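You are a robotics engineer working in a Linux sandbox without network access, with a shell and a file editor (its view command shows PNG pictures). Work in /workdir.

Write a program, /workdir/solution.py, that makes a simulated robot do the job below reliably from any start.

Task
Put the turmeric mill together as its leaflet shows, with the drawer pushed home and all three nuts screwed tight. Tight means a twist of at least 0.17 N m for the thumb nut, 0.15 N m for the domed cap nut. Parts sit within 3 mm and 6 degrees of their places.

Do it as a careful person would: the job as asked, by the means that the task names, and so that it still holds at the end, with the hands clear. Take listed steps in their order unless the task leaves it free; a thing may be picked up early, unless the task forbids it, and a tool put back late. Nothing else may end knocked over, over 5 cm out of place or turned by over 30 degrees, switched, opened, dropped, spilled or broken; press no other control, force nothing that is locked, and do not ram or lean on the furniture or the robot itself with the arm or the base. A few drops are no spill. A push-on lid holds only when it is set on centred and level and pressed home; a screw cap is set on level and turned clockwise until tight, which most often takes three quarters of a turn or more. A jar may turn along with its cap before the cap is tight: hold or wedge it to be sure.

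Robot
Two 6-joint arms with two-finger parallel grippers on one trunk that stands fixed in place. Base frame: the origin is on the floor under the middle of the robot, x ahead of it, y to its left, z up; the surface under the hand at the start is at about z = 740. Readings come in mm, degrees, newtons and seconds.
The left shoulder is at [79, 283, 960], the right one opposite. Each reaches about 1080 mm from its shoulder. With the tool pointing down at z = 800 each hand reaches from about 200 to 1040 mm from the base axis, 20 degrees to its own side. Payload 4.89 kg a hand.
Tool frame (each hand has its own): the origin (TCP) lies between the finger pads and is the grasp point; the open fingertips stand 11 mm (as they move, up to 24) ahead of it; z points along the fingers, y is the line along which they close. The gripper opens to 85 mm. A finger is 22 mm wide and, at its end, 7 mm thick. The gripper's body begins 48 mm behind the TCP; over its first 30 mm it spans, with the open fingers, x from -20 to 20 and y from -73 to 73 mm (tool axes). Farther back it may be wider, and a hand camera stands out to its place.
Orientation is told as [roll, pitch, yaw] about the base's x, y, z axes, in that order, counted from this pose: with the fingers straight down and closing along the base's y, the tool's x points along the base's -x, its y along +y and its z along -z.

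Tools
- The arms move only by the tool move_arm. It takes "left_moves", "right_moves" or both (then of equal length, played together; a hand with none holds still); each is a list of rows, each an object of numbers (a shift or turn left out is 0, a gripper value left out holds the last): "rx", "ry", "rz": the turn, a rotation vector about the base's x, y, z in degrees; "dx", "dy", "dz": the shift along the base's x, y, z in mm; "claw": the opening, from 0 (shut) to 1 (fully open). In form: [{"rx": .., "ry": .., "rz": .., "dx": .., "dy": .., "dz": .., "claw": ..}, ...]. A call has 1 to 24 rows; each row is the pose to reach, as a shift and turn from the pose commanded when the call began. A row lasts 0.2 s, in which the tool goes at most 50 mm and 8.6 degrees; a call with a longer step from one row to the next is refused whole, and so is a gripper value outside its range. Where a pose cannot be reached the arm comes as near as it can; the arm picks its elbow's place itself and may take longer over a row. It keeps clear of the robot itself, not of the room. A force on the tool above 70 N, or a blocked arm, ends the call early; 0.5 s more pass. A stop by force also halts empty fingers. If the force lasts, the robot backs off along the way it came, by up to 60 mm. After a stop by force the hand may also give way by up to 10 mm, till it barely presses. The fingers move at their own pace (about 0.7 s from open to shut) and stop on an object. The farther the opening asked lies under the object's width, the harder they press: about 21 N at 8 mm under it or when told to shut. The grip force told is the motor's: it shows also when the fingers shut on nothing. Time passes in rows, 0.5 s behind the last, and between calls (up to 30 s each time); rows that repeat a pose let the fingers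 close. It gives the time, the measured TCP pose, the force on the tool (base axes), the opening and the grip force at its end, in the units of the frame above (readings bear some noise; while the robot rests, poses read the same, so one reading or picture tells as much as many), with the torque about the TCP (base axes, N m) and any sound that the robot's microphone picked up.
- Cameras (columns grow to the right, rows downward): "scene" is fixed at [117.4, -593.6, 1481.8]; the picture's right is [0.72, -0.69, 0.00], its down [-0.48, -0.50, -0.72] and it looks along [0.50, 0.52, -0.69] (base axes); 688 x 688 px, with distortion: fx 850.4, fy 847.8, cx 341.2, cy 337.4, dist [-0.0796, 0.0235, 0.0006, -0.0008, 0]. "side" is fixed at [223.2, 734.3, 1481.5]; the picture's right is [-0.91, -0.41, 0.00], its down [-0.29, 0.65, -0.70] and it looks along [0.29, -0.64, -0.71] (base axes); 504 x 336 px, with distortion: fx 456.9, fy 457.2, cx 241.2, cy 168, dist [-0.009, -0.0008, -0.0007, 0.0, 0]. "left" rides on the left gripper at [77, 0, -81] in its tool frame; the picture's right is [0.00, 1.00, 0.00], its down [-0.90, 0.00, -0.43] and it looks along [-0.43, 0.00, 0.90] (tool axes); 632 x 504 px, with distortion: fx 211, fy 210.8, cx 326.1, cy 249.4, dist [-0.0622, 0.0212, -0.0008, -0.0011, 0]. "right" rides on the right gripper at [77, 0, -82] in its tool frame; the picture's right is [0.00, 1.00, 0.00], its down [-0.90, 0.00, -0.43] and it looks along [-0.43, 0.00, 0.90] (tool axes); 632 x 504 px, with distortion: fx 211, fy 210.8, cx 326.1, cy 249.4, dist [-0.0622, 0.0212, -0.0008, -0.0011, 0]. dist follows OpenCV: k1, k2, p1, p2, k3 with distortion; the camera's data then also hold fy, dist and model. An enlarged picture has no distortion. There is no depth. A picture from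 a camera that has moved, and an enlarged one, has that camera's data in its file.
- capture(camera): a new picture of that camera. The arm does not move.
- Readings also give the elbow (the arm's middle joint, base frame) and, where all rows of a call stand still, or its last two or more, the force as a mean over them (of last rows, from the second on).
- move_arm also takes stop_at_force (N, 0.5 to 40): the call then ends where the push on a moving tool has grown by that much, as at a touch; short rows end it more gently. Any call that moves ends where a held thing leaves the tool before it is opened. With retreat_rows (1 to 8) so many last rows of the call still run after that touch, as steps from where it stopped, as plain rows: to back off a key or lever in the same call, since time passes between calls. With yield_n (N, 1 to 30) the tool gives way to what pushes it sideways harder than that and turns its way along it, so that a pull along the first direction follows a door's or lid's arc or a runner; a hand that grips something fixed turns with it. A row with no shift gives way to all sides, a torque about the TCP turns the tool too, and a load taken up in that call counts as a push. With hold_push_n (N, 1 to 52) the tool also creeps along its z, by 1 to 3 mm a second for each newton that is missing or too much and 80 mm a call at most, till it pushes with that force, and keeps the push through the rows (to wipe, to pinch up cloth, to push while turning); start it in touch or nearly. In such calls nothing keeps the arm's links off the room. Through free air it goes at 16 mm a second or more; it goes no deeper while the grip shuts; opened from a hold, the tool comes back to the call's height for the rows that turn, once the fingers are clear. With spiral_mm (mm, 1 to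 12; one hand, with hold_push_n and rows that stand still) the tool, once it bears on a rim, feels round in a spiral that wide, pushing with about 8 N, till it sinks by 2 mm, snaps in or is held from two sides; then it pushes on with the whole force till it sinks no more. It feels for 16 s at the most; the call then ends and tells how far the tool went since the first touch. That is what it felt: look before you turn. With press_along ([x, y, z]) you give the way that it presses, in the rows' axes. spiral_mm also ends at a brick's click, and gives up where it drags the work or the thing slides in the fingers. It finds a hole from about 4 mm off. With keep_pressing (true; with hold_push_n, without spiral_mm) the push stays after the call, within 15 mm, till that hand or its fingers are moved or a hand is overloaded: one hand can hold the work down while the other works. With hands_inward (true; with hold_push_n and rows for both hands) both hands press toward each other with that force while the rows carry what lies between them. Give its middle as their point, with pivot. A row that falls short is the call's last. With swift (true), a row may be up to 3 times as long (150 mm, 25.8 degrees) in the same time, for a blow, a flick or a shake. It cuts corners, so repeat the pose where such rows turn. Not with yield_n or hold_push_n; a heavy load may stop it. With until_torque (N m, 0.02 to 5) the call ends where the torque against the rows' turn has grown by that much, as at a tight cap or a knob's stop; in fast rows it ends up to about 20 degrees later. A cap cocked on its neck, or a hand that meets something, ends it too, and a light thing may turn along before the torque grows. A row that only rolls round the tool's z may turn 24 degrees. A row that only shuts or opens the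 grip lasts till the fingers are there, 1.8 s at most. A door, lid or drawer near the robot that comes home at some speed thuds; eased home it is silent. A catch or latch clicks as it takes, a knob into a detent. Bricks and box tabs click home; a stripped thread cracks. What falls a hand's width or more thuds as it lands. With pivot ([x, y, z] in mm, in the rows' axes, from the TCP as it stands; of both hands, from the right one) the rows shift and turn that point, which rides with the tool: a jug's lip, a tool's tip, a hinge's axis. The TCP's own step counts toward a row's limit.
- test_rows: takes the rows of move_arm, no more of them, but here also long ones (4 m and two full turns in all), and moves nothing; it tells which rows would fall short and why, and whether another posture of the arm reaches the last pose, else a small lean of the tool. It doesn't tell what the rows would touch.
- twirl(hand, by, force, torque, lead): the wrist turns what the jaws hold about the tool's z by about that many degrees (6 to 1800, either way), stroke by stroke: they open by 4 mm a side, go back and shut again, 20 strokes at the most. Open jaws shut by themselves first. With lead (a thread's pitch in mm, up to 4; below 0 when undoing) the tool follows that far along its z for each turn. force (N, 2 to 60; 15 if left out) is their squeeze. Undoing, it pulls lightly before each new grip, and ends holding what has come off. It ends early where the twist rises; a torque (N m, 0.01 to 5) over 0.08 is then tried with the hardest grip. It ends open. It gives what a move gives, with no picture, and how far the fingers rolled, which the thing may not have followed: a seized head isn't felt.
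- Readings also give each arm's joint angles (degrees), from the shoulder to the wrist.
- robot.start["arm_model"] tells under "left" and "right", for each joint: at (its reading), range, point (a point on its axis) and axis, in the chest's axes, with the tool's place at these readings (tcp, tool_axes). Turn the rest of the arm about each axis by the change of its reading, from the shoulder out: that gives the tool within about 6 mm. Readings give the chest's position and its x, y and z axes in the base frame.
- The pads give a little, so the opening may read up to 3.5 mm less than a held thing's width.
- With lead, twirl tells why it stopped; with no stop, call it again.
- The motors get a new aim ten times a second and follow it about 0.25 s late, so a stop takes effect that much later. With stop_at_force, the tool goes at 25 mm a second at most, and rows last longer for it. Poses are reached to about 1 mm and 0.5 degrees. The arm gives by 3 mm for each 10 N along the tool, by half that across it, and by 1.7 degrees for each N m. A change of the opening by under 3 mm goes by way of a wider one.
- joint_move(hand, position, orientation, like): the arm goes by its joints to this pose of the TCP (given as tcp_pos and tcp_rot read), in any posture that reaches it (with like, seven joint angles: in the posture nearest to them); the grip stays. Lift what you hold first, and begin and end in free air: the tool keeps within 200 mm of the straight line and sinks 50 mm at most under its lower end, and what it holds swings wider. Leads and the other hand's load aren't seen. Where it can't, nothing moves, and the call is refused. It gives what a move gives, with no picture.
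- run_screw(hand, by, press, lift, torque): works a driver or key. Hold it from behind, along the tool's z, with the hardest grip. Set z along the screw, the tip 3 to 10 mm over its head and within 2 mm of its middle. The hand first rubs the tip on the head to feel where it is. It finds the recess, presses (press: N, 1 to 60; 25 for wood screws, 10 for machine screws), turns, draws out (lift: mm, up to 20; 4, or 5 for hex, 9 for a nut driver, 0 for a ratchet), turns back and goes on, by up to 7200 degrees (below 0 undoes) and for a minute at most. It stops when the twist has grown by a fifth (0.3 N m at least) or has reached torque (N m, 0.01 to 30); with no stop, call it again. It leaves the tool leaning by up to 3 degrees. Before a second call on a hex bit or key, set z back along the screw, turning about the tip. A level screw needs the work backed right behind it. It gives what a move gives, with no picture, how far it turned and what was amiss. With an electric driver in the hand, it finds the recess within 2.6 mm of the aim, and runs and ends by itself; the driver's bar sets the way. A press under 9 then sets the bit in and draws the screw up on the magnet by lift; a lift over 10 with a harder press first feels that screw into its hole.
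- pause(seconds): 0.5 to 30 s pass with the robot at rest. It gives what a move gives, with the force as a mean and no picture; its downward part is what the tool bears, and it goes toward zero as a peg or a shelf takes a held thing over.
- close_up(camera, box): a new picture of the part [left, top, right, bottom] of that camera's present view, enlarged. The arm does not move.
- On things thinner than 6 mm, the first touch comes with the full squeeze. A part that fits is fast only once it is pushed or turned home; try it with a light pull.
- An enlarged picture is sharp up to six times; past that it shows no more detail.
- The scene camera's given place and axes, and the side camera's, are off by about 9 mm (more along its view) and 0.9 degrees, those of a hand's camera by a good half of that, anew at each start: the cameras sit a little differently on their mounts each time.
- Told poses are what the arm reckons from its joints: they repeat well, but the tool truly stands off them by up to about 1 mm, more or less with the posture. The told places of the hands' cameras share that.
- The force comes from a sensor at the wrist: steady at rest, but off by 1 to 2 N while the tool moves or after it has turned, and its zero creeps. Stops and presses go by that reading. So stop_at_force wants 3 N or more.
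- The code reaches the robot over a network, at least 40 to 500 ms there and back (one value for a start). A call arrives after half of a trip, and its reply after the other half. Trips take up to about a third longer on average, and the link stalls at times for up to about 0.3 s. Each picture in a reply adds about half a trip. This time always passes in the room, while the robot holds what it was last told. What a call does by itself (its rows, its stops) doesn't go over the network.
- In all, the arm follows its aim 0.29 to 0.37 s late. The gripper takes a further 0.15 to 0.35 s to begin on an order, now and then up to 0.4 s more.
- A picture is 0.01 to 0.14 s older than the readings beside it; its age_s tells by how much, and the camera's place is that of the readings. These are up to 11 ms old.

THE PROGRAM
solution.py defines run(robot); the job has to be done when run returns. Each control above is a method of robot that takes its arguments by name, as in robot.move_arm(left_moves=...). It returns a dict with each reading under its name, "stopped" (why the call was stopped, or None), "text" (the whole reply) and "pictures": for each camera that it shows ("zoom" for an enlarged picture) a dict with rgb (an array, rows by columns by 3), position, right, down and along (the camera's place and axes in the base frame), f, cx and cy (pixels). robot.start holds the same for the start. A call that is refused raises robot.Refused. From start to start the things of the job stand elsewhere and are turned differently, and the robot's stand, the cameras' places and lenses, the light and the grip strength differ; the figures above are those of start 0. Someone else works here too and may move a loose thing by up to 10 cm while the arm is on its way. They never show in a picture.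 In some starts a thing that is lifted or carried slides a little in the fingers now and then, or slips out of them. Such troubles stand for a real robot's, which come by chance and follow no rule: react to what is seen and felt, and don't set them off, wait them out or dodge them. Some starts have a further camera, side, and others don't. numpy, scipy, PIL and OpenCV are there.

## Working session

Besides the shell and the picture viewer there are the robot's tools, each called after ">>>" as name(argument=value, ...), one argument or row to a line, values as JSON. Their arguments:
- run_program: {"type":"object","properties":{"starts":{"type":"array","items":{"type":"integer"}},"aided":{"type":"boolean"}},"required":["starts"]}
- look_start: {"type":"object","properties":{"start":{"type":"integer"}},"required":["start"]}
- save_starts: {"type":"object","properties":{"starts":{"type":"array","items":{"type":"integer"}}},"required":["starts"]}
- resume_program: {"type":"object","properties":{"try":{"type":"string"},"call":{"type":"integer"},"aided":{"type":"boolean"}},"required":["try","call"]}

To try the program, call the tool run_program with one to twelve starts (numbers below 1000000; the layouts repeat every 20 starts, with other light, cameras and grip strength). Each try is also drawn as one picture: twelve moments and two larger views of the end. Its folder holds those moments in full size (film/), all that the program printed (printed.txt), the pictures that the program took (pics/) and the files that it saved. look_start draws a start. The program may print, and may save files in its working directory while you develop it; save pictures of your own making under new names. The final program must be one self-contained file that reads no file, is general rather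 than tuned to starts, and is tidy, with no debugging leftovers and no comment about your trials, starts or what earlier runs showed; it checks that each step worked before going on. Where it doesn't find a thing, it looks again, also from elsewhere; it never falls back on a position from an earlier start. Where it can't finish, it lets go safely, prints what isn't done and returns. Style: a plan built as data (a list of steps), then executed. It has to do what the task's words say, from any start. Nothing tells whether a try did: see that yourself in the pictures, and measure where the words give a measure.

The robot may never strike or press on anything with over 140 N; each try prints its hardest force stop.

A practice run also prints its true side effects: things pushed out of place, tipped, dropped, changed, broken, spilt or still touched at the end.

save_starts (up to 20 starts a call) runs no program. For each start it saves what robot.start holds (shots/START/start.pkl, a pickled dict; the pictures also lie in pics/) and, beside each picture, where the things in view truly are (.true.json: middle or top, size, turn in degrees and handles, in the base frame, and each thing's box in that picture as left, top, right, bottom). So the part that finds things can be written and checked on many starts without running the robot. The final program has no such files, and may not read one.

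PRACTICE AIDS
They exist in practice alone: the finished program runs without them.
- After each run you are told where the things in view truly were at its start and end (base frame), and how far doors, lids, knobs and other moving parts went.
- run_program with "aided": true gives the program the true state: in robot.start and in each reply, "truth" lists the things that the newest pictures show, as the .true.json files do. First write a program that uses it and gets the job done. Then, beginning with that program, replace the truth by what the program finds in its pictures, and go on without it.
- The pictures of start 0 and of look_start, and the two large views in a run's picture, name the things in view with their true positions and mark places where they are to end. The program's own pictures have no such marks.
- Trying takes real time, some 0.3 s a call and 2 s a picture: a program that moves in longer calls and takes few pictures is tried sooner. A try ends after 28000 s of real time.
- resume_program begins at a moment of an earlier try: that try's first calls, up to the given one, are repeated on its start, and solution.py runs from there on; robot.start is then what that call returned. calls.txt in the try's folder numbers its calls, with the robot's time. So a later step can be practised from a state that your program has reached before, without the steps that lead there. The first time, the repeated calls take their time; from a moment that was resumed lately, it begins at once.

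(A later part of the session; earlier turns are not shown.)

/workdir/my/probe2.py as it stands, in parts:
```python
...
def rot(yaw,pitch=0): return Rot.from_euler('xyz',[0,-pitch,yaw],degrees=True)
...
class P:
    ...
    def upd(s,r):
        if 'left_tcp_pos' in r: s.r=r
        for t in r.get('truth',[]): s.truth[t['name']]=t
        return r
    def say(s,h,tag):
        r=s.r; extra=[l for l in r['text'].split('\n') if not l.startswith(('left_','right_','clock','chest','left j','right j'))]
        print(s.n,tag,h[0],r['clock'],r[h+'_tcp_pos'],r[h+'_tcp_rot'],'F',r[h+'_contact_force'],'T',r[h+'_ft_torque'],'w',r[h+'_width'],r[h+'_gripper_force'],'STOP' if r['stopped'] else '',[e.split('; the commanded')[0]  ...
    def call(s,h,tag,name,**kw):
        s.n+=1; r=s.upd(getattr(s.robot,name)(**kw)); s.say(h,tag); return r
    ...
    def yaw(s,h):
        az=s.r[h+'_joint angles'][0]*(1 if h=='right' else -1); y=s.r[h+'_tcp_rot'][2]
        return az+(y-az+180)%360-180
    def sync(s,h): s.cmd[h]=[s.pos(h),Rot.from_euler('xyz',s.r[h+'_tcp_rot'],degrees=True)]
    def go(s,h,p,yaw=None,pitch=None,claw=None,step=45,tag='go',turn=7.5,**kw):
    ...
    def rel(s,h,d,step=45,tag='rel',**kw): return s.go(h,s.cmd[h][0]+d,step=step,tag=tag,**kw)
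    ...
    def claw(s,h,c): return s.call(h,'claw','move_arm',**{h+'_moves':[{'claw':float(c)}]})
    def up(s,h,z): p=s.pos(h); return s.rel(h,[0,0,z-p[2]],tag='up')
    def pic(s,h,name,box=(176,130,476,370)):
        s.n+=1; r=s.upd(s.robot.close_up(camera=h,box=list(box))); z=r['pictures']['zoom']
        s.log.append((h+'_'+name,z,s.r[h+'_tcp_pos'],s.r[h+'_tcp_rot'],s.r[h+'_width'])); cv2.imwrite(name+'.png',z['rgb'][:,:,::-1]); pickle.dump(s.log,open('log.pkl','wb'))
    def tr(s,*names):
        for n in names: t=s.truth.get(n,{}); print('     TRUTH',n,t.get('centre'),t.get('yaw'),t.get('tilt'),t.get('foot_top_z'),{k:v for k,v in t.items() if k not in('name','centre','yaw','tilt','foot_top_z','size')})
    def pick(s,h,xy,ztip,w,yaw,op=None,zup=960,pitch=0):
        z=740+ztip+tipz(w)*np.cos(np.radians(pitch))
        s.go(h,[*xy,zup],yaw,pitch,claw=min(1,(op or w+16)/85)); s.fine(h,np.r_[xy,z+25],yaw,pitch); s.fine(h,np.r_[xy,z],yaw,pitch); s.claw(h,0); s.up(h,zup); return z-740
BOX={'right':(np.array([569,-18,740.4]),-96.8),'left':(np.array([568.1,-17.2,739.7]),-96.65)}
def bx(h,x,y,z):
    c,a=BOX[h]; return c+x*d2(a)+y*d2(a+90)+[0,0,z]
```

View /workdir/my/a.jpg

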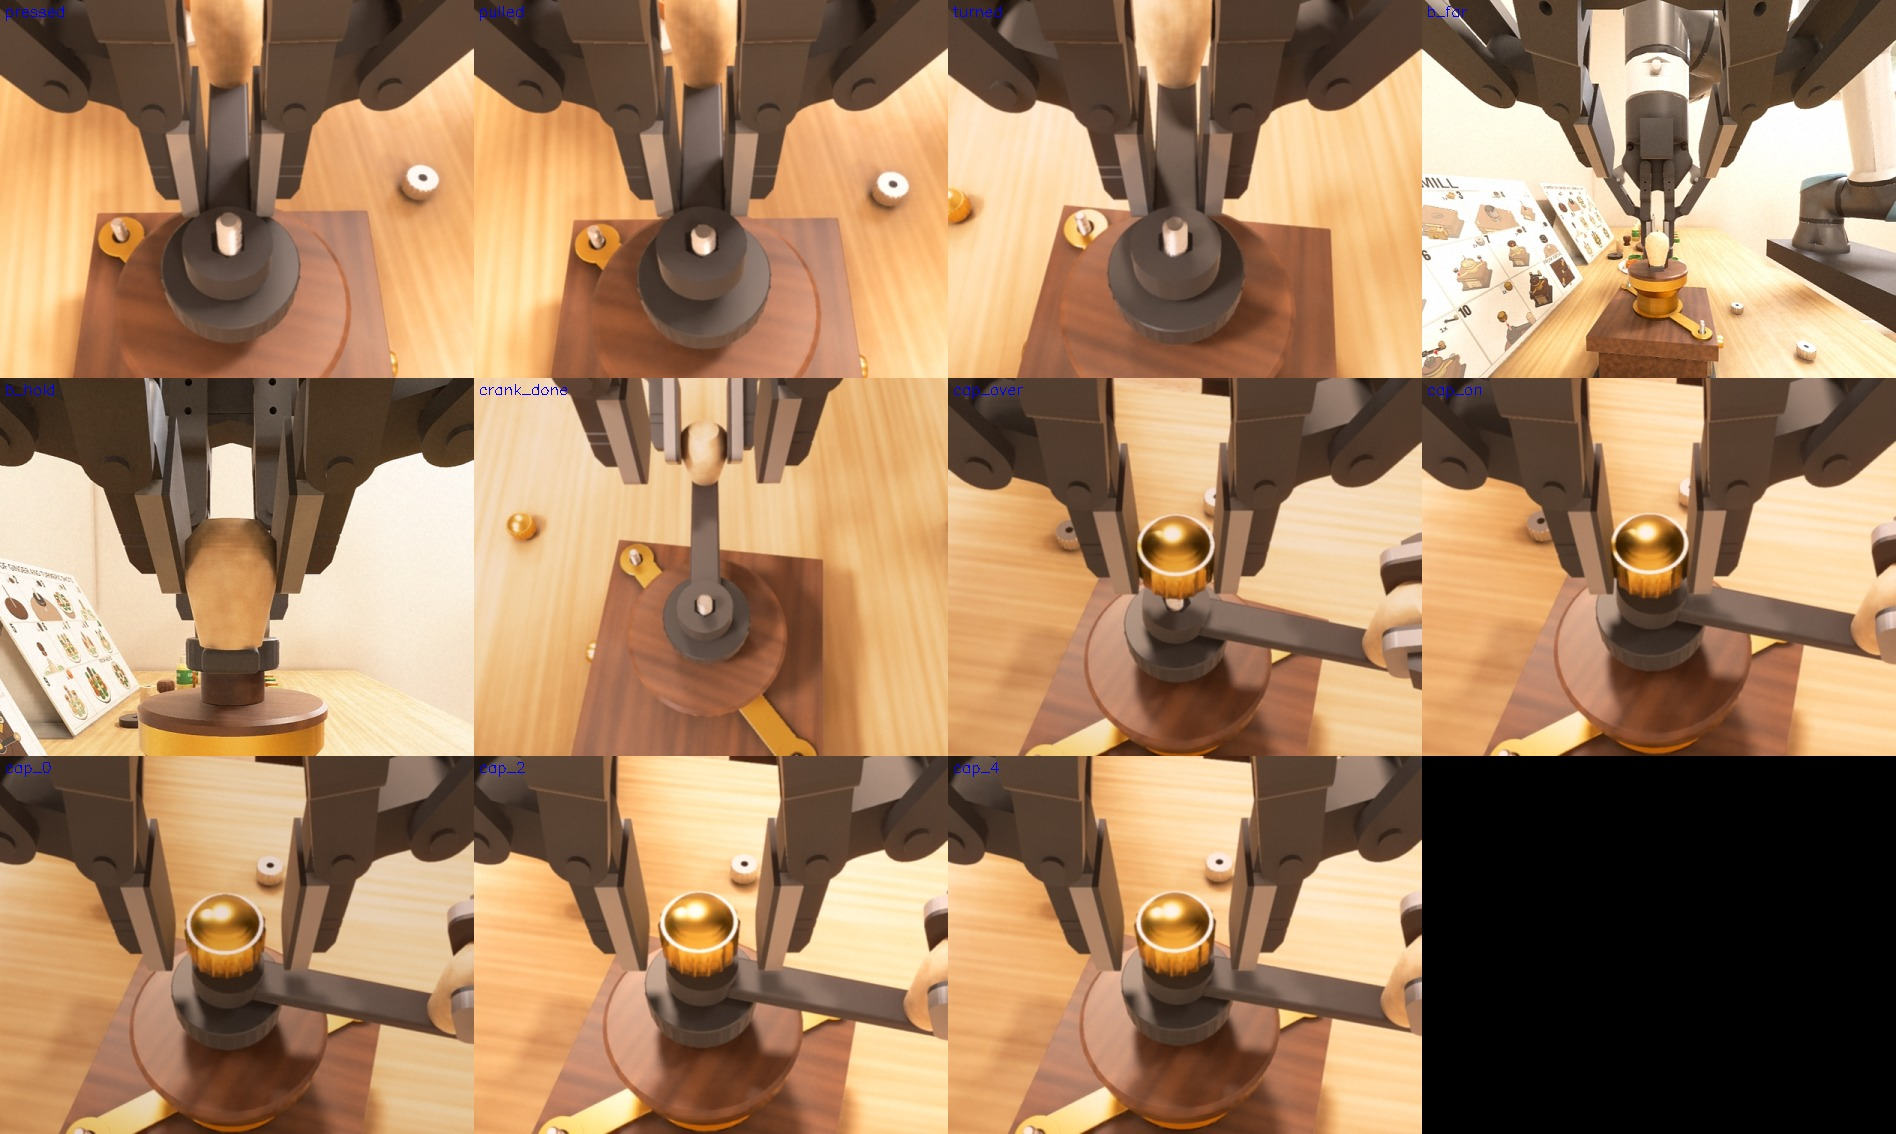

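View /workdir/runs/012_start0/film.png

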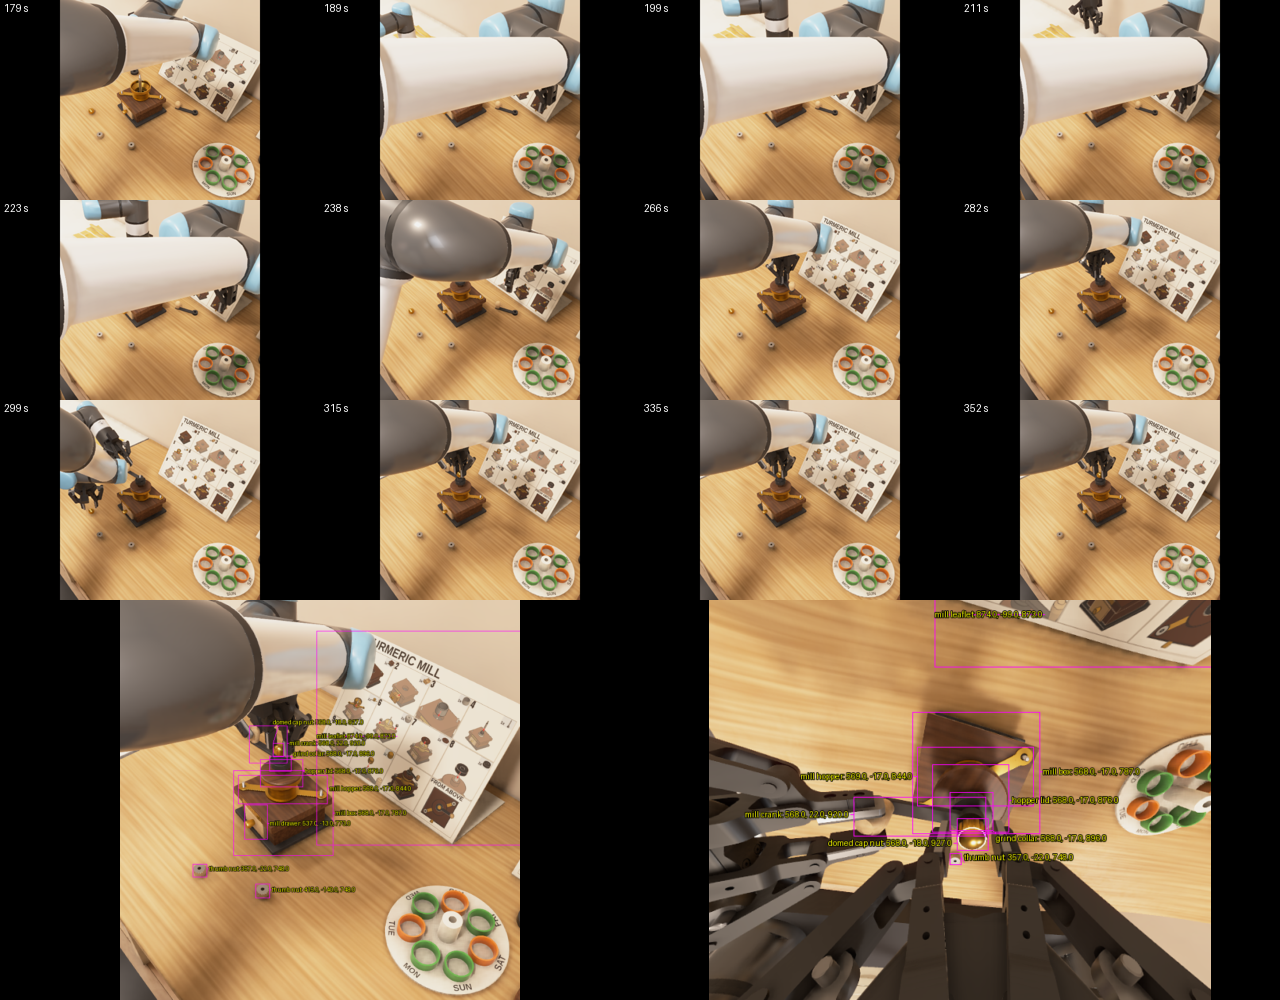

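```bash
cd /workdir
cat my/probe2.py > solution.py; cat >> solution.py <<'E'
def strokes(s,h,n,ang,op,dz=0,**kw):
    k=int(np.ceil(ang/24)); rows=[]; z=0
    for i in range(n):
        rows+=[dict(rz=0.,dz=z,claw=0.)]+[dict(rz=-ang*j/k,dz=z) for j in range(1,k+1)]+[dict(rz=-ang,dz=z,claw=op/85)]+[dict(rz=-ang*j/k,dz=z) for j in range(k-1,-1,-1)]
    return s.call(h,'strokes','move_arm',**{h+'_moves':rows},**kw)
def watched(s,h,ang,op,y0,thr=.08):
    s.claw(h,0); r=s.go(h,s.cmd[h][0],y0-ang,turn=24,until_torque=thr,tag='fwd'); st=r['stopped']
    if st: print(st)
    d=y0-s.yaw(h); k=int(np.ceil(d/24))
    s.call(h,'back','move_arm',**{h+'_moves':[dict(claw=op/85)]+[dict(rz=d*j/k) for j in range(1,k+1)]}); s.cmd[h][1]=rot(y0)
    return st
def run(robot):
    s=P(robot); h='right'; a=BOX[h][1]; B=(216,200,436,376); T=lambda:s.tr('domed cap nut','mill crank','burr shaft')
    s.call('left','lift','move_arm',left_moves=[dict(dz=3),dict(dz=6)]); s.pic(h,'level',B); T()
    for k in range(5): strokes(s,h,1,216,33); s.rel(h,[0,0,-.6])
    s.pic(h,'c1',B); T()
    for k in range(8):
        if watched(s,h,216,33,190): break
        s.rel(h,[0,0,-.6])
    s.pic(h,'c2',B); T(); print(s.r['left_contact_force'])
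    for thr in (.17,.21):
        s.claw(h,0); r=s.go(h,s.cmd[h][0],190-48,turn=2,until_torque=thr); print(r['stopped'],s.r['left_contact_force']); s.pic(h,'c3',B); T(); s.claw(h,33/85); s.go(h,s.cmd[h][0],190,turn=24)
    s.claw(h,0)
    for k in range(1,6): s.go(h,s.cmd[h][0],190+3*k); s.pic(h,'c4',B); T()
    s.claw(h,33/85); s.claw('left',.55); s.pic(h,'c5',B); T()
    s.sync('left'); s.rel('left',[0,120,70]); s.go('left',[450,400,1050],0,0)
    s.claw(h,0); s.go(h,s.cmd[h][0],205-52,turn=8); s.claw(h,33/85); s.pic(h,'c6',B); T(); s.up(h,1010)
    def nut(name):
        s.pic(h,name,B); s.n+=1; print('     TRUTH',[(t['centre'],t['yaw'],t['tilt']) for t in s.upd(robot.capture(camera=h))['truth'] if t['name']=='thumb nut'])
    z=s.pick(h,[415.7,-140.8],5,24,100,zup=900); yc=128.2+45
    s.go(h,bx(h,200,-100,200),yc); s.go(h,bx(h,130,130,200),yc); s.go(h,bx(h,56,56,160),yc); s.go(h,bx(h,56,56,z+98),yc)
    s.rel(h,[0,0,-16],step=1,stop_at_force=4); nut('n_on')
    for k in range(9):
        strokes(s,h,2,90,33); s.rel(h,[0,0,-.5])
        if k%4==0: nut('n1')
    for k in range(16):
        if watched(s,h,90,33,yc): break
        if k%2: s.rel(h,[0,0,-.5])
    nut('n2')
    for thr in (.17,.21,.24):
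        s.claw(h,0); r=s.go(h,s.cmd[h][0],yc-48,turn=2,until_torque=thr); print(r['stopped']); nut('n3'); s.claw(h,33/85); s.go(h,s.cmd[h][0],yc,turn=24)
    s.up(h,1010); s.pic(h,'end',B); T()
E
```

```text
(no output)
```

>>> resume_program(
  try="012_start0",
  call=194,
  aided=true,
)

```text
start 0: the program ran to its end; ended at 706 s after 161 calls; force stops 0; side effects: none; picture: runs/013_start0/film.png
truly, at the start (base frame, mm): mill box middle [568.0, -17.0, 787.0], turned -97.0 degrees; mill drawer middle [603.0, 161.0, 761.0], turned -9.0 degrees; ring burr middle [437.0, 213.0, 755.0], turned 56.0 degrees; burr shaft middle [729.0, 121.0, 803.0], turned -95.0 degrees; mill hopper middle [541.0, -196.0, 766.0], turned -96.0 degrees; hopper lid middle [547.0, 312.0, 753.0], turned 160.0 degrees; grind collar middle [708.0, 204.0, 746.0], turned -127.0 degrees; mill crank middle [701.0, -150.0, 758.0], turned 114.0 degrees; thumb nut middle [357.0, -22.0, 748.0], turned 46.0 degrees; thumb nut middle [415.0, -140.0, 748.0], turned 44.0 degrees; domed cap nut middle [446.0, 17.0, 750.0], turned -54.0 degrees; compress cloth middle [773.0, 625.0, 749.0], its own corners [[662.0, 769.0, 741.0], [856.0, 767.0, 744.0], [868.0, 497.0, 741.0], [669.0, 489.0, 741.0]], 45% lying open; day turntable middle [590.0, -425.0, 767.0], turned -90.0 degrees; mill leaflet middle [874.0, -99.0, 873.0], turned -92.0 degrees
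truly, at the end (base frame, mm): mill box middle [568.0, -17.0, 787.0], turned -97.0 degrees; mill drawer middle [537.0, -13.0, 773.0], turned -97.0 degrees; burr shaft middle [569.0, -16.0, 863.0], turned 158.0 degrees; mill hopper middle [569.0, -17.0, 844.0], turned -97.0 degrees; hopper lid middle [569.0, -17.0, 876.0], turned 159.0 degrees; grind collar middle [569.0, -17.0, 896.0], turned -129.0 degrees; mill crank middle [599.0, 8.0, 922.0], turned 39.0 degrees; thumb nut middle [357.0, -22.0, 748.0], turned 46.0 degrees; thumb nut middle [617.0, -80.0, 830.0], turned 98.0 degrees; domed cap nut middle [569.0, -16.0, 924.0], turned 63.0 degrees; mill leaflet middle [874.0, -99.0, 873.0], turned -92.0 degrees; day turntable middle [590.0, -425.0, 767.0], turned -90.0 degrees
; the commanded pose is now the measured one
139 back r 674.4 [617.8, -80.4, 852.2] [0.2, 0.0, 174.0] F [-0.4, 0.0, -0.4] T [-0.02, -0.05, -0.02] w 33.3 0.1  
     TRUTH [([357.0, -22.0, 748.0], 46.0, 0), ([617.0, -80.0, 830.0], 107.0, 0)]
142 claw r 677.2 [617.9, -80.2, 852.4] [0.2, 0.0, 173.9] F [-0.5, 1.7, -0.2] T [-0.03, -0.03, 0.0] w 23.1 20.9  
143 go r 678.8 [617.9, -80.2, 852.4] [0.2, 0.0, 171.8] F [-0.2, 0.6, 0.7] T [-0.07, -0.02, 0.01] w 23.1 21.1 STOP ['stopped in row 3 (right hand): the torque grew by the amount asked']
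stopped in row 3 (right hand): the torque grew by the amount asked; the commanded pose is now the measured one
     TRUTH [([357.0, -22.0, 748.0], 46.0, 0), ([617.0, -80.0, 830.0], 104.0, 0)]
146 claw r 681.5 [617.9, -80.2, 852.4] [0.2, 0.0, 171.9] F [0.0, 0.0, 0.8] T [0.01, 0.0, 0.0] w 33.5 0.0  
147 go r 682.8 [617.9, -80.1, 852.4] [0.2, 0.0, 172.9] F [-0.1, 0.1, 0.8] T [0.01, -0.04, 0.01] w 33.5 0.0  
148 claw r 684.6 [617.9, -80.1, 852.4] [0.2, 0.0, 172.9] F [0.1, -0.2, 0.9] T [0.0, 0.05, 0.04] w 23.1 20.4  
149 go r 686.4 [617.9, -80.2, 852.4] [0.2, 0.0, 169.3] F [-1.5, -0.6, -0.3] T [0.1, -0.19, 0.03] w 23.1 20.9 STOP ['stopped in row 3 (right hand): the torque grew by the amount asked']
stopped in row 3 (right hand): the torque grew by the amount asked; the commanded pose is now the measured one
     TRUTH [([357.0, -22.0, 748.0], 46.0, 0), ([617.0, -80.0, 830.0], 100.0, 0)]
152 claw r 689.2 [618.1, -80.1, 852.5] [0.2, 0.0, 169.3] F [-1.4, -0.5, -0.8] T [0.08, -0.17, 0.0] w 33.3 0.2  
153 go r 690.4 [618.1, -80.1, 852.5] [0.2, 0.0, 173.1] F [-0.6, -0.2, -0.7] T [0.06, -0.07, 0.0] w 33.3 0.1  
154 claw r 692.0 [618.1, -80.1, 852.5] [0.2, 0.0, 173.0] F [-1.2, -0.8, -0.1] T [0.03, -0.12, -0.03] w 22.9 20.2  
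155 go r 699.5 [617.9, -80.2, 852.4] [0.0, 0.0, 125.5] F [0.2, 0.0, 0.4] T [-0.03, 0.09, 0.13] w 23.7 20.8  
None
     TRUTH [([357.0, -22.0, 748.0], 46.0, 0), ([617.0, -80.0, 830.0], 98.0, 0)]
158 claw r 702.2 [617.9, -80.2, 852.4] [0.0, 0.0, 125.2] F [0.4, -0.2, -0.6] T [0.0, 0.03, 0.01] w 32.8 0.1  
159 go r 703.7 [617.9, -80.1, 852.5] [0.1, 0.0, 173.3] F [-0.6, 0.3, 0.2] T [-0.07, -0.08, 0.01] w 32.8 0.1  
160 up r 705.5 [617.6, -80.3, 1010.4] [0.0, 0.1, 173.1] F [0.0, 0.0, -0.9] T [0.01, 0.0, 0.0] w 32.8 0.0  
     TRUTH domed cap nut [569.0, -16.0, 924.0] 63.0 0 [913.0, 934.0] {}
     TRUTH mill crank [599.0, 8.0, 922.0] 39.0 0 [903.0, 941.0] {}
     TRUTH burr shaft [569.0, -16.0, 863.0] 158.0 0 [800.0, 926.0] {}
```

```bash
cd /workdir/my; R=../runs/013_start0; cut -c1-215 $R/printed.txt | grep -v ' rel r' | sed 's/F \[[^]]*\]//' | head -170
```

```text
1 lift l 353.5 [567.4, 71.7, 942.4] [0.1, -60.1, -90.0]  T [-0.01, -0.02, 0.02] w 23.7 20.5  
     TRUTH domed cap nut [568.0, -17.0, 927.0] 103.0 0 [917.0, 938.0] {}
     TRUTH mill crank [568.0, 22.0, 924.0] 90.0 2 [903.0, 944.0] {}
     TRUTH burr shaft [568.0, -17.0, 863.0] 75.0 0 [800.0, 926.0] {}
3 strokes r 360.4 [569.2, -17.9, 944.9] [0.2, -0.2, -169.6]  T [-0.01, -0.1, 0.01] w 33.3 0.0  
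5 strokes r 367.6 [569.7, -18.1, 944.5] [-0.3, 0.0, -169.9]  T [-0.04, -0.04, 0.01] w 33.3 0.1  
7 strokes r 375.0 [569.4, -17.2, 944.0] [-0.2, -0.2, -169.9]  T [-0.01, -0.04, 0.02] w 33.3 0.0  
9 strokes r 381.9 [569.6, -17.3, 943.1] [-0.1, -0.1, -169.9]  T [-0.06, 0.03, 0.0] w 32.8 0.1  
11 strokes r 389.1 [569.4, -17.6, 942.4] [-0.3, -0.1, -169.8]  T [0.04, -0.06, 0.02] w 32.8 0.0  
     TRUTH domed cap nut [569.0, -17.0, 926.0] 109.0 0 [915.0, 936.0] {}
     TRUTH mill crank [568.0, 22.0, 923.0] 91.0 1 [903.0, 942.0] {}
     TRUTH burr shaft [569.0, -17.0, 863.0] -165.0 0 [800.0, 926.0] {}
14 claw r 392.4 [569.3, -17.5, 942.5] [-0.4, -0.1, -170.0]  T [0.04, -0.09, 0.02] w 23.7 20.6  
15 fwd r 395.3 [569.1, -17.2, 942.4] [-0.2, -0.2, -26.0]  T [-0.41, 0.21, -0.06] w 22.9 20.5  
16 back r 398.7 [568.9, -18.2, 942.2] [0.0, 0.0, -169.6]  T [0.03, 0.0, 0.02] w 33.3 0.1  
18 claw r 401.8 [569.1, -17.5, 941.3] [-0.1, -0.1, -169.8]  T [0.12, -0.03, 0.0] w 22.9 20.5  
19 fwd r 404.9 [569.2, -17.5, 941.2] [-0.1, 0.0, -25.9]  T [-0.49, 0.33, -0.05] w 22.9 20.3  
20 back r 408.3 [569.3, -17.6, 941.6] [-0.3, -0.1, -169.9]  T [-0.09, -0.02, 0.0] w 33.3 0.1  
22 claw r 411.1 [569.4, -17.5, 940.8] [-0.3, -0.1, -169.9]  T [-0.09, -0.01, 0.01] w 22.9 20.8  
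23 fwd r 414.2 [569.2, -17.3, 940.4] [-0.1, 0.0, -25.9]  T [-0.33, 0.27, -0.04] w 22.9 20.5  
24 back r 417.6 [569.5, -17.4, 940.7] [-0.2, -0.2, -169.7]  T [-0.05, 0.03, -0.01] w 33.3 0.2  
26 claw r 420.5 [569.5, -17.3, 940.7] [-0.3, -0.2, -169.9]  T [-0.03, -0.01, 0.0] w 22.9 20.6  
27 fwd r 423.9 [569.2, -17.3, 940.5] [-0.3, -0.1, -26.1]  T [-0.38, 0.26, -0.05] w 22.9 20.6  
28 back r 427.6 [569.4, -17.3, 940.4] [-0.1, -0.1, -169.5]  T [0.03, 0.1, -0.01] w 33.3 0.0  
30 claw r 430.7 [569.4, -17.3, 939.4] [-0.1, -0.1, -169.8]  T [0.03, 0.05, -0.02] w 22.9 21.3  
31 fwd r 433.9 [569.7, -17.6, 939.3] [-0.1, -0.1, -25.7]  T [-0.26, 0.34, -0.04] w 22.9 21.1  
32 back r 437.3 [569.5, -18.3, 940.1] [-0.4, 0.1, -169.9]  T [-0.06, 0.08, 0.01] w 33.3 0.2  
34 claw r 440.3 [569.3, -17.8, 939.1] [-0.4, 0.1, -170.1]  T [-0.02, 0.02, 0.0] w 22.9 20.3  
35 fwd r 444.1 [569.0, -17.4, 938.8] [-0.4, 0.0, -26.0]  T [-0.28, 0.21, -0.04] w 22.9 21.2  
36 back r 447.6 [569.0, -17.6, 938.9] [-0.1, 0.0, -170.0]  T [0.0, -0.05, 0.0] w 33.3 0.1  
38 claw r 450.7 [569.0, -17.5, 938.9] [-0.1, 0.1, -170.2]  T [0.05, -0.01, 0.0] w 22.9 20.7  
39 fwd r 453.9 [569.6, -17.5, 939.0] [-0.1, 0.1, -26.1]  T [-0.26, 0.33, -0.06] w 22.9 20.8  
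40 back r 457.3 [569.2, -18.2, 938.8] [-0.1, 0.1, -169.9]  T [0.01, -0.09, -0.01] w 33.3 0.1  
42 claw r 460.1 [569.3, -17.8, 938.0] [-0.2, 0.2, -170.1]  T [0.09, 0.09, 0.0] w 22.9 20.8  
43 fwd r 463.1 [569.2, -17.7, 937.6] [-0.1, 0.0, -26.1]  T [-0.29, 0.17, 0.0] w 22.9 20.8  
44 back r 466.9 [569.4, -17.9, 937.5] [-0.2, -0.1, -169.7]  T [-0.07, -0.11, 0.0] w 32.8 0.0  
     TRUTH domed cap nut [569.0, -17.0, 924.0] -170.0 0 [913.0, 935.0] {}
     TRUTH mill crank [568.0, 22.0, 922.0] 91.0 0 [903.0, 941.0] {}
     TRUTH burr shaft [569.0, -17.0, 863.0] -150.0 0 [800.0, 926.0] {}
[-0.2, 0.0, -0.8]
47 claw r 470.6 [569.4, -17.9, 937.7] [-0.2, -0.1, -169.9]  T [0.01, -0.07, -0.01] w 22.9 21.1  
48 go r 475.6 [569.2, -18.1, 937.7] [-0.4, 0.0, 166.3]  T [0.02, 0.05, 0.06] w 22.9 21.1  
49 go r 480.4 [569.1, -18.2, 937.6] [-0.3, -0.2, 142.3]  T [0.01, 0.03, 0.13] w 22.9 21.1  
None [0.7, 0.0, -1.1]
     TRUTH domed cap nut [568.0, -17.0, 924.0] 143.0 0 [913.0, 934.0] {}
     TRUTH mill crank [568.0, 22.0, 922.0] 91.0 0 [903.0, 940.0] {}
     TRUTH burr shaft [569.0, -17.0, 863.0] -150.0 0 [800.0, 926.0] {}
51 claw r 482.7 [569.2, -18.1, 937.6] [-0.3, -0.2, 142.2]  T [0.02, 0.04, 0.0] w 32.8 0.0  
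52 go r 484.1 [569.3, -18.1, 937.5] [-0.2, -0.2, -170.0]  T [-0.07, -0.04, 0.01] w 32.8 0.0  
53 claw r 485.7 [569.3, -18.0, 937.6] [-0.3, -0.2, -169.7]  T [0.07, 0.02, 0.0] w 23.7 20.6  
54 go r 490.6 [569.2, -18.1, 937.5] [-0.2, -0.1, 166.4]  T [-0.08, -0.01, 0.11] w 22.9 20.8  
55 go r 496.2 [569.0, -18.5, 937.5] [-0.4, -0.2, 142.4]  T [0.01, 0.04, 0.19] w 22.9 21.0  
None [0.9, 0.1, -1.0]
     TRUTH domed cap nut [568.0, -17.0, 924.0] 108.0 0 [913.0, 934.0] {}
     TRUTH mill crank [568.0, 22.0, 922.0] 90.0 0 [903.0, 941.0] {}
     TRUTH burr shaft [568.0, -17.0, 863.0] -151.0 0 [800.0, 926.0] {}
57 claw r 498.4 [569.4, -18.0, 937.5] [-0.3, 0.3, 142.2]  T [0.05, 0.03, 0.0] w 32.8 0.0  
58 go r 499.8 [569.5, -18.0, 937.5] [-0.2, 0.2, -170.0]  T [0.01, -0.1, 0.02] w 33.3 0.1  
59 claw r 501.4 [569.5, -17.9, 937.6] [-0.3, 0.2, -170.0]  T [0.07, -0.02, 0.02] w 23.7 20.7  
60 go r 502.5 [569.6, -17.8, 937.6] [-0.2, 0.2, -167.1]  T [0.06, -0.05, -0.11] w 23.7 21.3  
     TRUTH domed cap nut [568.0, -17.0, 924.0] 111.0 0 [913.0, 934.0] {}
     TRUTH mill crank [568.0, 22.0, 922.0] 91.0 0 [903.0, 941.0] {}
     TRUTH burr shaft [569.0, -17.0, 863.0] -151.0 0 [800.0, 926.0] {}
62 go r 504.4 [569.6, -17.7, 937.6] [-0.2, 0.2, -164.2]  T [0.14, -0.02, -0.15] w 23.7 20.7  
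     TRUTH domed cap nut [568.0, -17.0, 924.0] 114.0 0 [913.0, 934.0] {}
     TRUTH mill crank [568.0, 22.0, 922.0] 91.0 0 [903.0, 941.0] {}
     TRUTH burr shaft [569.0, -17.0, 863.0] -151.0 0 [800.0, 926.0] {}
64 go r 506.3 [569.6, -17.7, 937.5] [-0.2, 0.2, -161.2]  T [0.03, -0.04, -0.16] w 23.7 20.8  
     TRUTH domed cap nut [568.0, -17.0, 924.0] 114.0 0 [913.0, 934.0] {}
     TRUTH mill crank [568.0, 22.0, 922.0] 91.0 0 [903.0, 941.0] {}
     TRUTH burr shaft [569.0, -17.0, 863.0] -150.0 0 [800.0, 926.0] {}
66 go r 508.1 [569.2, -17.2, 937.6] [-0.1, 0.2, -158.6]  T [-0.05, -0.06, -0.13] w 23.9 20.9  
     TRUTH domed cap nut [568.0, -17.0, 924.0] 114.0 0 [913.0, 934.0] {}
     TRUTH mill crank [568.0, 22.0, 922.0] 91.0 0 [903.0, 940.0] {}
     TRUTH burr shaft [568.0, -17.0, 863.0] -150.0 0 [800.0, 926.0] {}
68 go r 509.9 [569.1, -17.1, 937.6] [-0.1, 0.3, -158.5]  T [-0.04, -0.07, -0.08] w 23.9 20.7  ['right hand out of reach, approached as far as the arm can: row 1 (row 1: joint 6 at its end (1 is at
     TRUTH domed cap nut [568.0, -17.0, 924.0] 114.0 0 [913.0, 934.0] {}
     TRUTH mill crank [568.0, 22.0, 922.0] 91.0 0 [903.0, 940.0] {}
     TRUTH burr shaft [568.0, -17.0, 863.0] -150.0 0 [800.0, 926.0] {}
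70 claw r 512.1 [568.3, -16.5, 937.4] [-0.1, 0.2, -158.0]  T [0.0, 0.01, 0.02] w 32.8 0.1  
71 claw l 514.0 [567.3, 71.7, 942.3] [0.0, -60.2, -89.9]  T [0.03, -0.01, 0.0] w 47.6 0.0  
     TRUTH domed cap nut [569.0, -16.0, 924.0] 114.0 0 [913.0, 934.0] {}
     TRUTH mill crank [569.0, 23.0, 922.0] 91.0 0 [903.0, 941.0] {}
     TRUTH burr shaft [569.0, -16.0, 863.0] -150.0 0 [800.0, 926.0] {}
73 rel l 516.4 [567.5, 191.8, 1012.5] [0.1, -60.3, -89.8]  T [0.01, 0.03, -0.04] w 47.6 0.0  
74 go l 520.5 [450.3, 399.3, 1050.2] [-0.1, 0.1, -0.1]  T [0.51, -0.07, 0.04] w 47.3 0.0  
75 claw r 522.1 [568.6, -16.8, 937.4] [-0.1, 0.3, -158.0]  T [-0.03, 0.03, 0.01] w 23.9 21.2  
76 go r 524.5 [568.6, -16.9, 937.2] [-0.1, 0.3, 150.0]  T [0.04, -0.08, 0.02] w 23.9 20.7  
77 claw r 526.4 [568.7, -17.0, 937.3] [-0.2, -0.2, 150.0]  T [0.0, -0.1, 0.01] w 32.8 0.2  
     TRUTH domed cap nut [569.0, -16.0, 924.0] 63.0 0 [913.0, 934.0] {}
     TRUTH mill crank [599.0, 8.0, 922.0] 39.0 0 [903.0, 941.0] {}
     TRUTH burr shaft [569.0, -16.0, 863.0] 158.0 0 [800.0, 926.0] {}
79 up r 528.3 [568.3, -17.0, 1010.5] [-0.3, -0.1, 150.0]  T [0.09, -0.07, -0.01] w 32.8 0.1  
80 go r 530.9 [415.3, -139.8, 899.7] [0.0, -0.2, 96.7]  T [-0.05, -0.05, 0.03] w 40.0 0.0  
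81 go r 532.6 [415.4, -140.1, 794.9] [0.1, -0.1, 96.8]  T [0.0, 0.05, 0.01] w 40.0 0.0  
82 go r 533.9 [415.7, -140.2, 769.8] [0.0, -0.1, 96.8]  T [-0.09, -0.07, 0.03] w 40.0 0.0  
83 claw r 535.9 [415.3, -140.6, 769.4] [0.0, -0.1, 96.8]  T [-0.05, 0.04, 0.01] w 23.9 20.9  
84 up r 537.5 [414.7, -140.8, 899.6] [0.1, -0.1, 96.8]  T [-0.09, 0.05, 0.02] w 23.9 20.7  
85 go r 540.5 [446.1, -204.8, 940.1] [0.0, 0.0, 169.8]  T [0.06, 0.0, 0.02] w 23.9 21.2  
86 go r 542.7 [682.6, -162.1, 940.8] [0.0, 0.0, 169.8]  T [0.05, -0.14, 0.03] w 23.9 20.9  
87 go r 544.3 [617.9, -80.5, 900.1] [0.0, 0.0, 169.8]  T [0.05, 0.0, 0.03] w 23.9 20.6  
88 go r 545.6 [618.0, -80.0, 868.0] [0.0, 0.0, 169.8]  T [0.11, -0.01, 0.01] w 23.9 20.8  
     TRUTH [([357.0, -22.0, 748.0], 46.0, 0), ([617.0, -79.0, 836.0], 117.0, 0)]
92 strokes r 556.7 [618.1, -80.1, 857.6] [0.0, -0.1, 170.0]  T [-0.02, -0.04, 0.0] w 33.3 0.1  
     TRUTH [([357.0, -22.0, 748.0], 46.0, 0), ([617.0, -79.0, 835.0], -59.0, 0)]
96 strokes r 566.4 [618.2, -80.2, 857.0] [0.1, -0.2, 170.0]  T [-0.01, 0.03, 0.02] w 32.8 0.1  
98 strokes r 574.6 [618.4, -80.3, 856.4] [0.0, 0.0, 170.1]  T [-0.09, 0.14, 0.04] w 32.8 0.1  
100 strokes r 582.8 [618.3, -80.2, 856.5] [0.1, -0.1, 170.4]  T [-0.14, 0.03, 0.02] w 33.3 0.0  
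102 strokes r 590.8 [618.7, -79.9, 855.8] [0.0, -0.2, 170.4]  T [-0.06, -0.05, 0.01] w 33.3 0.0  
     TRUTH [([357.0, -22.0, 748.0], 46.0, 0), ([617.0, -79.0, 834.0], -38.0, 0)]
106 strokes r 600.4 [617.9, -80.3, 855.1] [0.1, 0.0, 170.4]  T [0.03, 0.05, 0.02] w 32.8 0.0  
108 strokes r 608.3 [617.9, -80.3, 854.9] [0.1, -0.1, 169.9]  T [0.0, -0.02, 0.03] w 33.3 0.1  
110 strokes r 616.3 [618.6, -79.8, 854.3] [0.1, -0.1, 170.3]  T [-0.04, 0.02, 0.01] w 32.8 0.1  
112 strokes r 624.7 [618.0, -80.1, 853.6] [0.0, 0.0, 170.1]  T [-0.03, 0.2, 0.02] w 33.3 0.0  
     TRUTH [([357.0, -22.0, 748.0], 46.0, 0), ([617.0, -79.0, 832.0], -8.0, 0)]
116 claw r 628.7 [618.2, -80.0, 853.6] [-0.2, 0.2, 170.0]  T [-0.09, 0.08, 0.06] w 22.9 20.7  
117 fwd r 630.5 [617.8, -80.2, 853.4] [-0.1, 0.0, 83.2]  T [-0.08, 0.01, -0.01] w 22.9 21.1  
118 back r 633.4 [618.3, -79.8, 853.5] [0.1, 0.0, 173.6]  T [-0.03, -0.06, 0.01] w 33.3 0.1  
119 claw r 634.9 [618.3, -79.9, 853.4] [0.1, 0.0, 173.5]  T [0.02, -0.06, 0.0] w 23.9 20.8  
120 fwd r 637.2 [617.8, -80.3, 853.0] [0.1, 0.1, 83.3]  T [-0.11, 0.09, 0.02] w 23.9 20.9  
121 back r 639.7 [618.2, -79.8, 853.0] [0.2, 0.1, 173.3]  T [-0.07, 0.0, 0.0] w 33.3 0.0  
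123 claw r 642.7 [618.2, -79.8, 853.0] [0.2, 0.2, 173.6]  T [-0.05, 0.01, 0.02] w 22.9 20.6  
124 fwd r 644.6 [617.8, -80.2, 852.7] [0.1, 0.2, 83.3]  T [-0.08, -0.01, 0.01] w 22.9 20.8  
125 back r 647.1 [618.2, -79.8, 852.5] [0.3, 0.1, 173.3]  T [0.17, 0.0, -0.01] w 33.3 0.2  
126 claw r 648.9 [618.3, -79.9, 852.6] [0.3, 0.2, 173.1]  T [0.16, 0.01, -0.01] w 23.9 20.6  
127 fwd r 650.7 [617.7, -80.6, 852.6] [0.2, 0.2, 83.1]  T [-0.18, 0.05, 0.01] w 23.9 20.9  
128 back r 653.6 [618.1, -80.1, 852.7] [0.1, 0.0, 173.5]  T [-0.06, -0.03, 0.0] w 33.3 0.0  
130 claw r 656.4 [618.1, -80.1, 851.9] [0.1, 0.0, 173.3]  T [-0.07, -0.02, 0.02] w 22.9 20.7  
131 fwd r 658.5 [617.6, -80.5, 851.6] [0.0, 0.1, 83.2]  T [-0.07, 0.02, 0.01] w 22.9 20.5  
132 back r 661.0 [618.0, -80.1, 852.1] [0.2, 0.1, 173.3]  T [0.06, 0.01, -0.04] w 33.3 0.0  
133 claw r 662.8 [618.0, -80.1, 852.2] [0.2, 0.1, 173.1]  T [0.01, 0.0, 0.0] w 23.9 21.2  
134 fwd r 664.6 [617.7, -80.5, 852.0] [0.2, 0.1, 83.4]  T [-0.1, 0.04, 0.0] w 23.9 21.2  
135 back r 667.2 [618.2, -80.1, 852.3] [0.2, 0.1, 173.3]  T [0.06, -0.01, 0.0] w 33.3 0.1  
137 claw r 670.2 [618.1, -80.1, 852.2] [0.2, 0.0, 173.1]  T [0.01, 0.02, 0.02] w 22.9 20.7  
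138 fwd r 672.0 [617.8, -80.4, 852.1] [0.2, 0.0, 107.9]  T [-0.09, -0.02, -0.19] w 22.9 20.7 STOP ['stopped in row 4 (right hand): the torque grew by the amount asked']
stopped in row 4 (right hand): the torque grew by the amount asked; the commanded pose is now the measured one
139 back r 674.4 [617.8, -80.4, 852.2] [0.2, 0.0, 174.0]  T [-0.02, -0.05, -0.02] w 33.3 0.1  
     TRUTH [([357.0, -22.0, 748.0], 46.0, 0), ([617.0, -80.0, 830.0], 107.0, 0)]
142 claw r 677.2 [617.9, -80.2, 852.4] [0.2, 0.0, 173.9]  T [-0.03, -0.03, 0.0] w 23.1 20.9  
143 go r 678.8 [617.9, -80.2, 852.4] [0.2, 0.0, 171.8]  T [-0.07, -0.02, 0.01] w 23.1 21.1 STOP ['stopped in row 3 (right hand): the torque grew by the amount asked']
stopped in row 3 (right hand): the torque grew by the amount asked; the commanded pose is now the measured one
     TRUTH [([357.0, -22.0, 748.0], 46.0, 0), ([617.0, -80.0, 830.0], 104.0, 0)]
146 claw r 681.5 [617.9, -80.2, 852.4] [0.2, 0.0, 171.9]  T [0.01, 0.0, 0.0] w 33.5 0.0  
147 go r 682.8 [617.9, -80.1, 852.4] [0.2, 0.0, 172.9]  T [0.01, -0.04, 0.01] w 33.5 0.0  
148 claw r 684.6 [617.9, -80.1, 852.4] [0.2, 0.0, 172.9]  T [0.0, 0.05, 0.04] w 23.1 20.4  
149 go r 686.4 [617.9, -80.2, 852.4] [0.2, 0.0, 169.3]  T [0.1, -0.19, 0.03] w 23.1 20.9 STOP ['stopped in row 3 (right hand): the torque grew by the amount asked']
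stopped in row 3 (right hand): the torque grew by the amount asked; the commanded pose is now the measured one
     TRUTH [([357.0, -22.0, 748.0], 46.0, 0), ([617.0, -80.0, 830.0], 100.0, 0)]
152 claw r 689.2 [618.1, -80.1, 852.5] [0.2, 0.0, 169.3]  T [0.08, -0.17, 0.0] w 33.3 0.2  
153 go r 690.4 [618.1, -80.1, 852.5] [0.2, 0.0, 173.1]  T [0.06, -0.07, 0.0] w 33.3 0.1  
154 claw r 692.0 [618.1, -80.1, 852.5] [0.2, 0.0, 173.0]  T [0.03, -0.12, -0.03] w 22.9 20.2  
155 go r 699.5 [617.9, -80.2, 852.4] [0.0, 0.0, 125.5]  T [-0.03, 0.09, 0.13] w 23.7 20.8  
None
     TRUTH [([357.0, -22.0, 748.0], 46.0, 0), ([617.0, -80.0, 830.0], 98.0, 0)]
158 claw r 702.2 [617.9, -80.2, 852.4] [0.0, 0.0, 125.2]  T [0.0, 0.03, 0.01] w 32.8 0.1  
159 go r 703.7 [617.9, -80.1, 852.5] [0.1, 0.0, 173.3]  T [-0.07, -0.08, 0.01] w 32.8 0.1  
160 up r 705.5 [617.6, -80.3, 1010.4] [0.0, 0.1, 173.1]  T [0.01, 0.0, 0.0] w 32.8 0.0  
     TRUTH domed cap nut [569.0, -16.0, 924.0] 63.0 0 [913.0, 934.0] {}
     TRUTH mill crank [599.0, 8.0, 922.0] 39.0 0 [903.0, 941.0] {}
     TRUTH burr shaft [569.0, -16.0, 863.0] 158.0 0 [800.0, 926.0] {}
```

```bash
cd /workdir
cat my/probe2.py > solution.py; cat >> solution.py <<'E'
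def both(s,goals,claw=None):
    n=1; D={}
    for h,(p,yaw) in goals.items():
        p0,r0=s.cmd[h]; D[h]=(np.array(p)-p0,(rot(yaw)*r0.inv()).as_rotvec(degrees=True)); n=max(n,int(np.ceil(np.linalg.norm(D[h][0])/48)),int(np.ceil(np.linalg.norm(D[h][1])/8.4)))
        s.cmd[h]=[np.array(p,float),rot(yaw)]
    kw={h+'_moves':[dict(zip(['dx','dy','dz','rx','ry','rz'],map(float,np.r_[d,r]*i/n)),**({} if claw is None else {'claw':claw})) for i in range(1,n+1)] for h,(d,r) in D.items()}
    s.call('left','both','move_arm',**kw); s.say('right','both')
def run(robot):
    s=P(robot); things={}
    def pic(h,name,box):
        r=robot.close_up(camera=h,box=[int(b) for b in box]); z=r['pictures']['zoom']
        for t in r['truth']: things[t['name'],tuple(t['centre'][:2])]=t
        s.log.append((h+'_'+name,z,s.r[h+'_tcp_pos'],s.r[h+'_tcp_rot'],s.r[h+'_width'],r['truth'])); return r['truth']
    for i,x in enumerate((477,637,797)):
        both(s,{'left':([x,215,1010],0),'right':([x,-170,1010],0)})
        for h in ('left','right'): pic(h,f's{i}',(168,30,484,282))
    both(s,{'left':([500,380,1010],0),'right':([500,-380,1010],0)})
    for h in ('left','right'): pic(h,'fing',(186,230,466,454))
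    box=[t for t in things.values() if t['name']=='mill box'][0]['centre']
    names=('mill drawer','ring burr','burr shaft','mill hopper','hopper lid','grind collar','mill crank','thumb nut','domed cap nut')
    parts=[t for t in things.values() if t['name'] in names]
    for h,sg in (('left',1),('right',-1)):
        for k,yw in enumerate((-60,40)):
            s.go(h,[box[0],box[1],930],yw*sg,turn=8.4); pic(h,f'box{k}',(176,80,476,320))
        for k,t in enumerate(sorted([t for t in parts if (t['centre'][1]>box[1])==(sg>0)],key=lambda t:t['centre'][0])):
            c=t['centre']; yw=(-40+35*k%100)*sg
            s.go(h,[c[0],c[1],905],yw,turn=8.4); w=120 if t['name'] in('mill hopper','mill drawer','mill crank','burr shaft') else 70
            pic(h,t['name'].replace(' ','-')+str(k),(320-w,245-w*.8,320+w,245+w*.8))
        s.go(h,[500,380*sg,1010],0,turn=8.4)
    s.call('left','shut','move_arm',left_moves=[{'claw':0}],right_moves=[{'claw':0}]); s.say('right','shut')
    pickle.dump(s.log,open('log.pkl','wb'))
E
```

```text
(no output)
```

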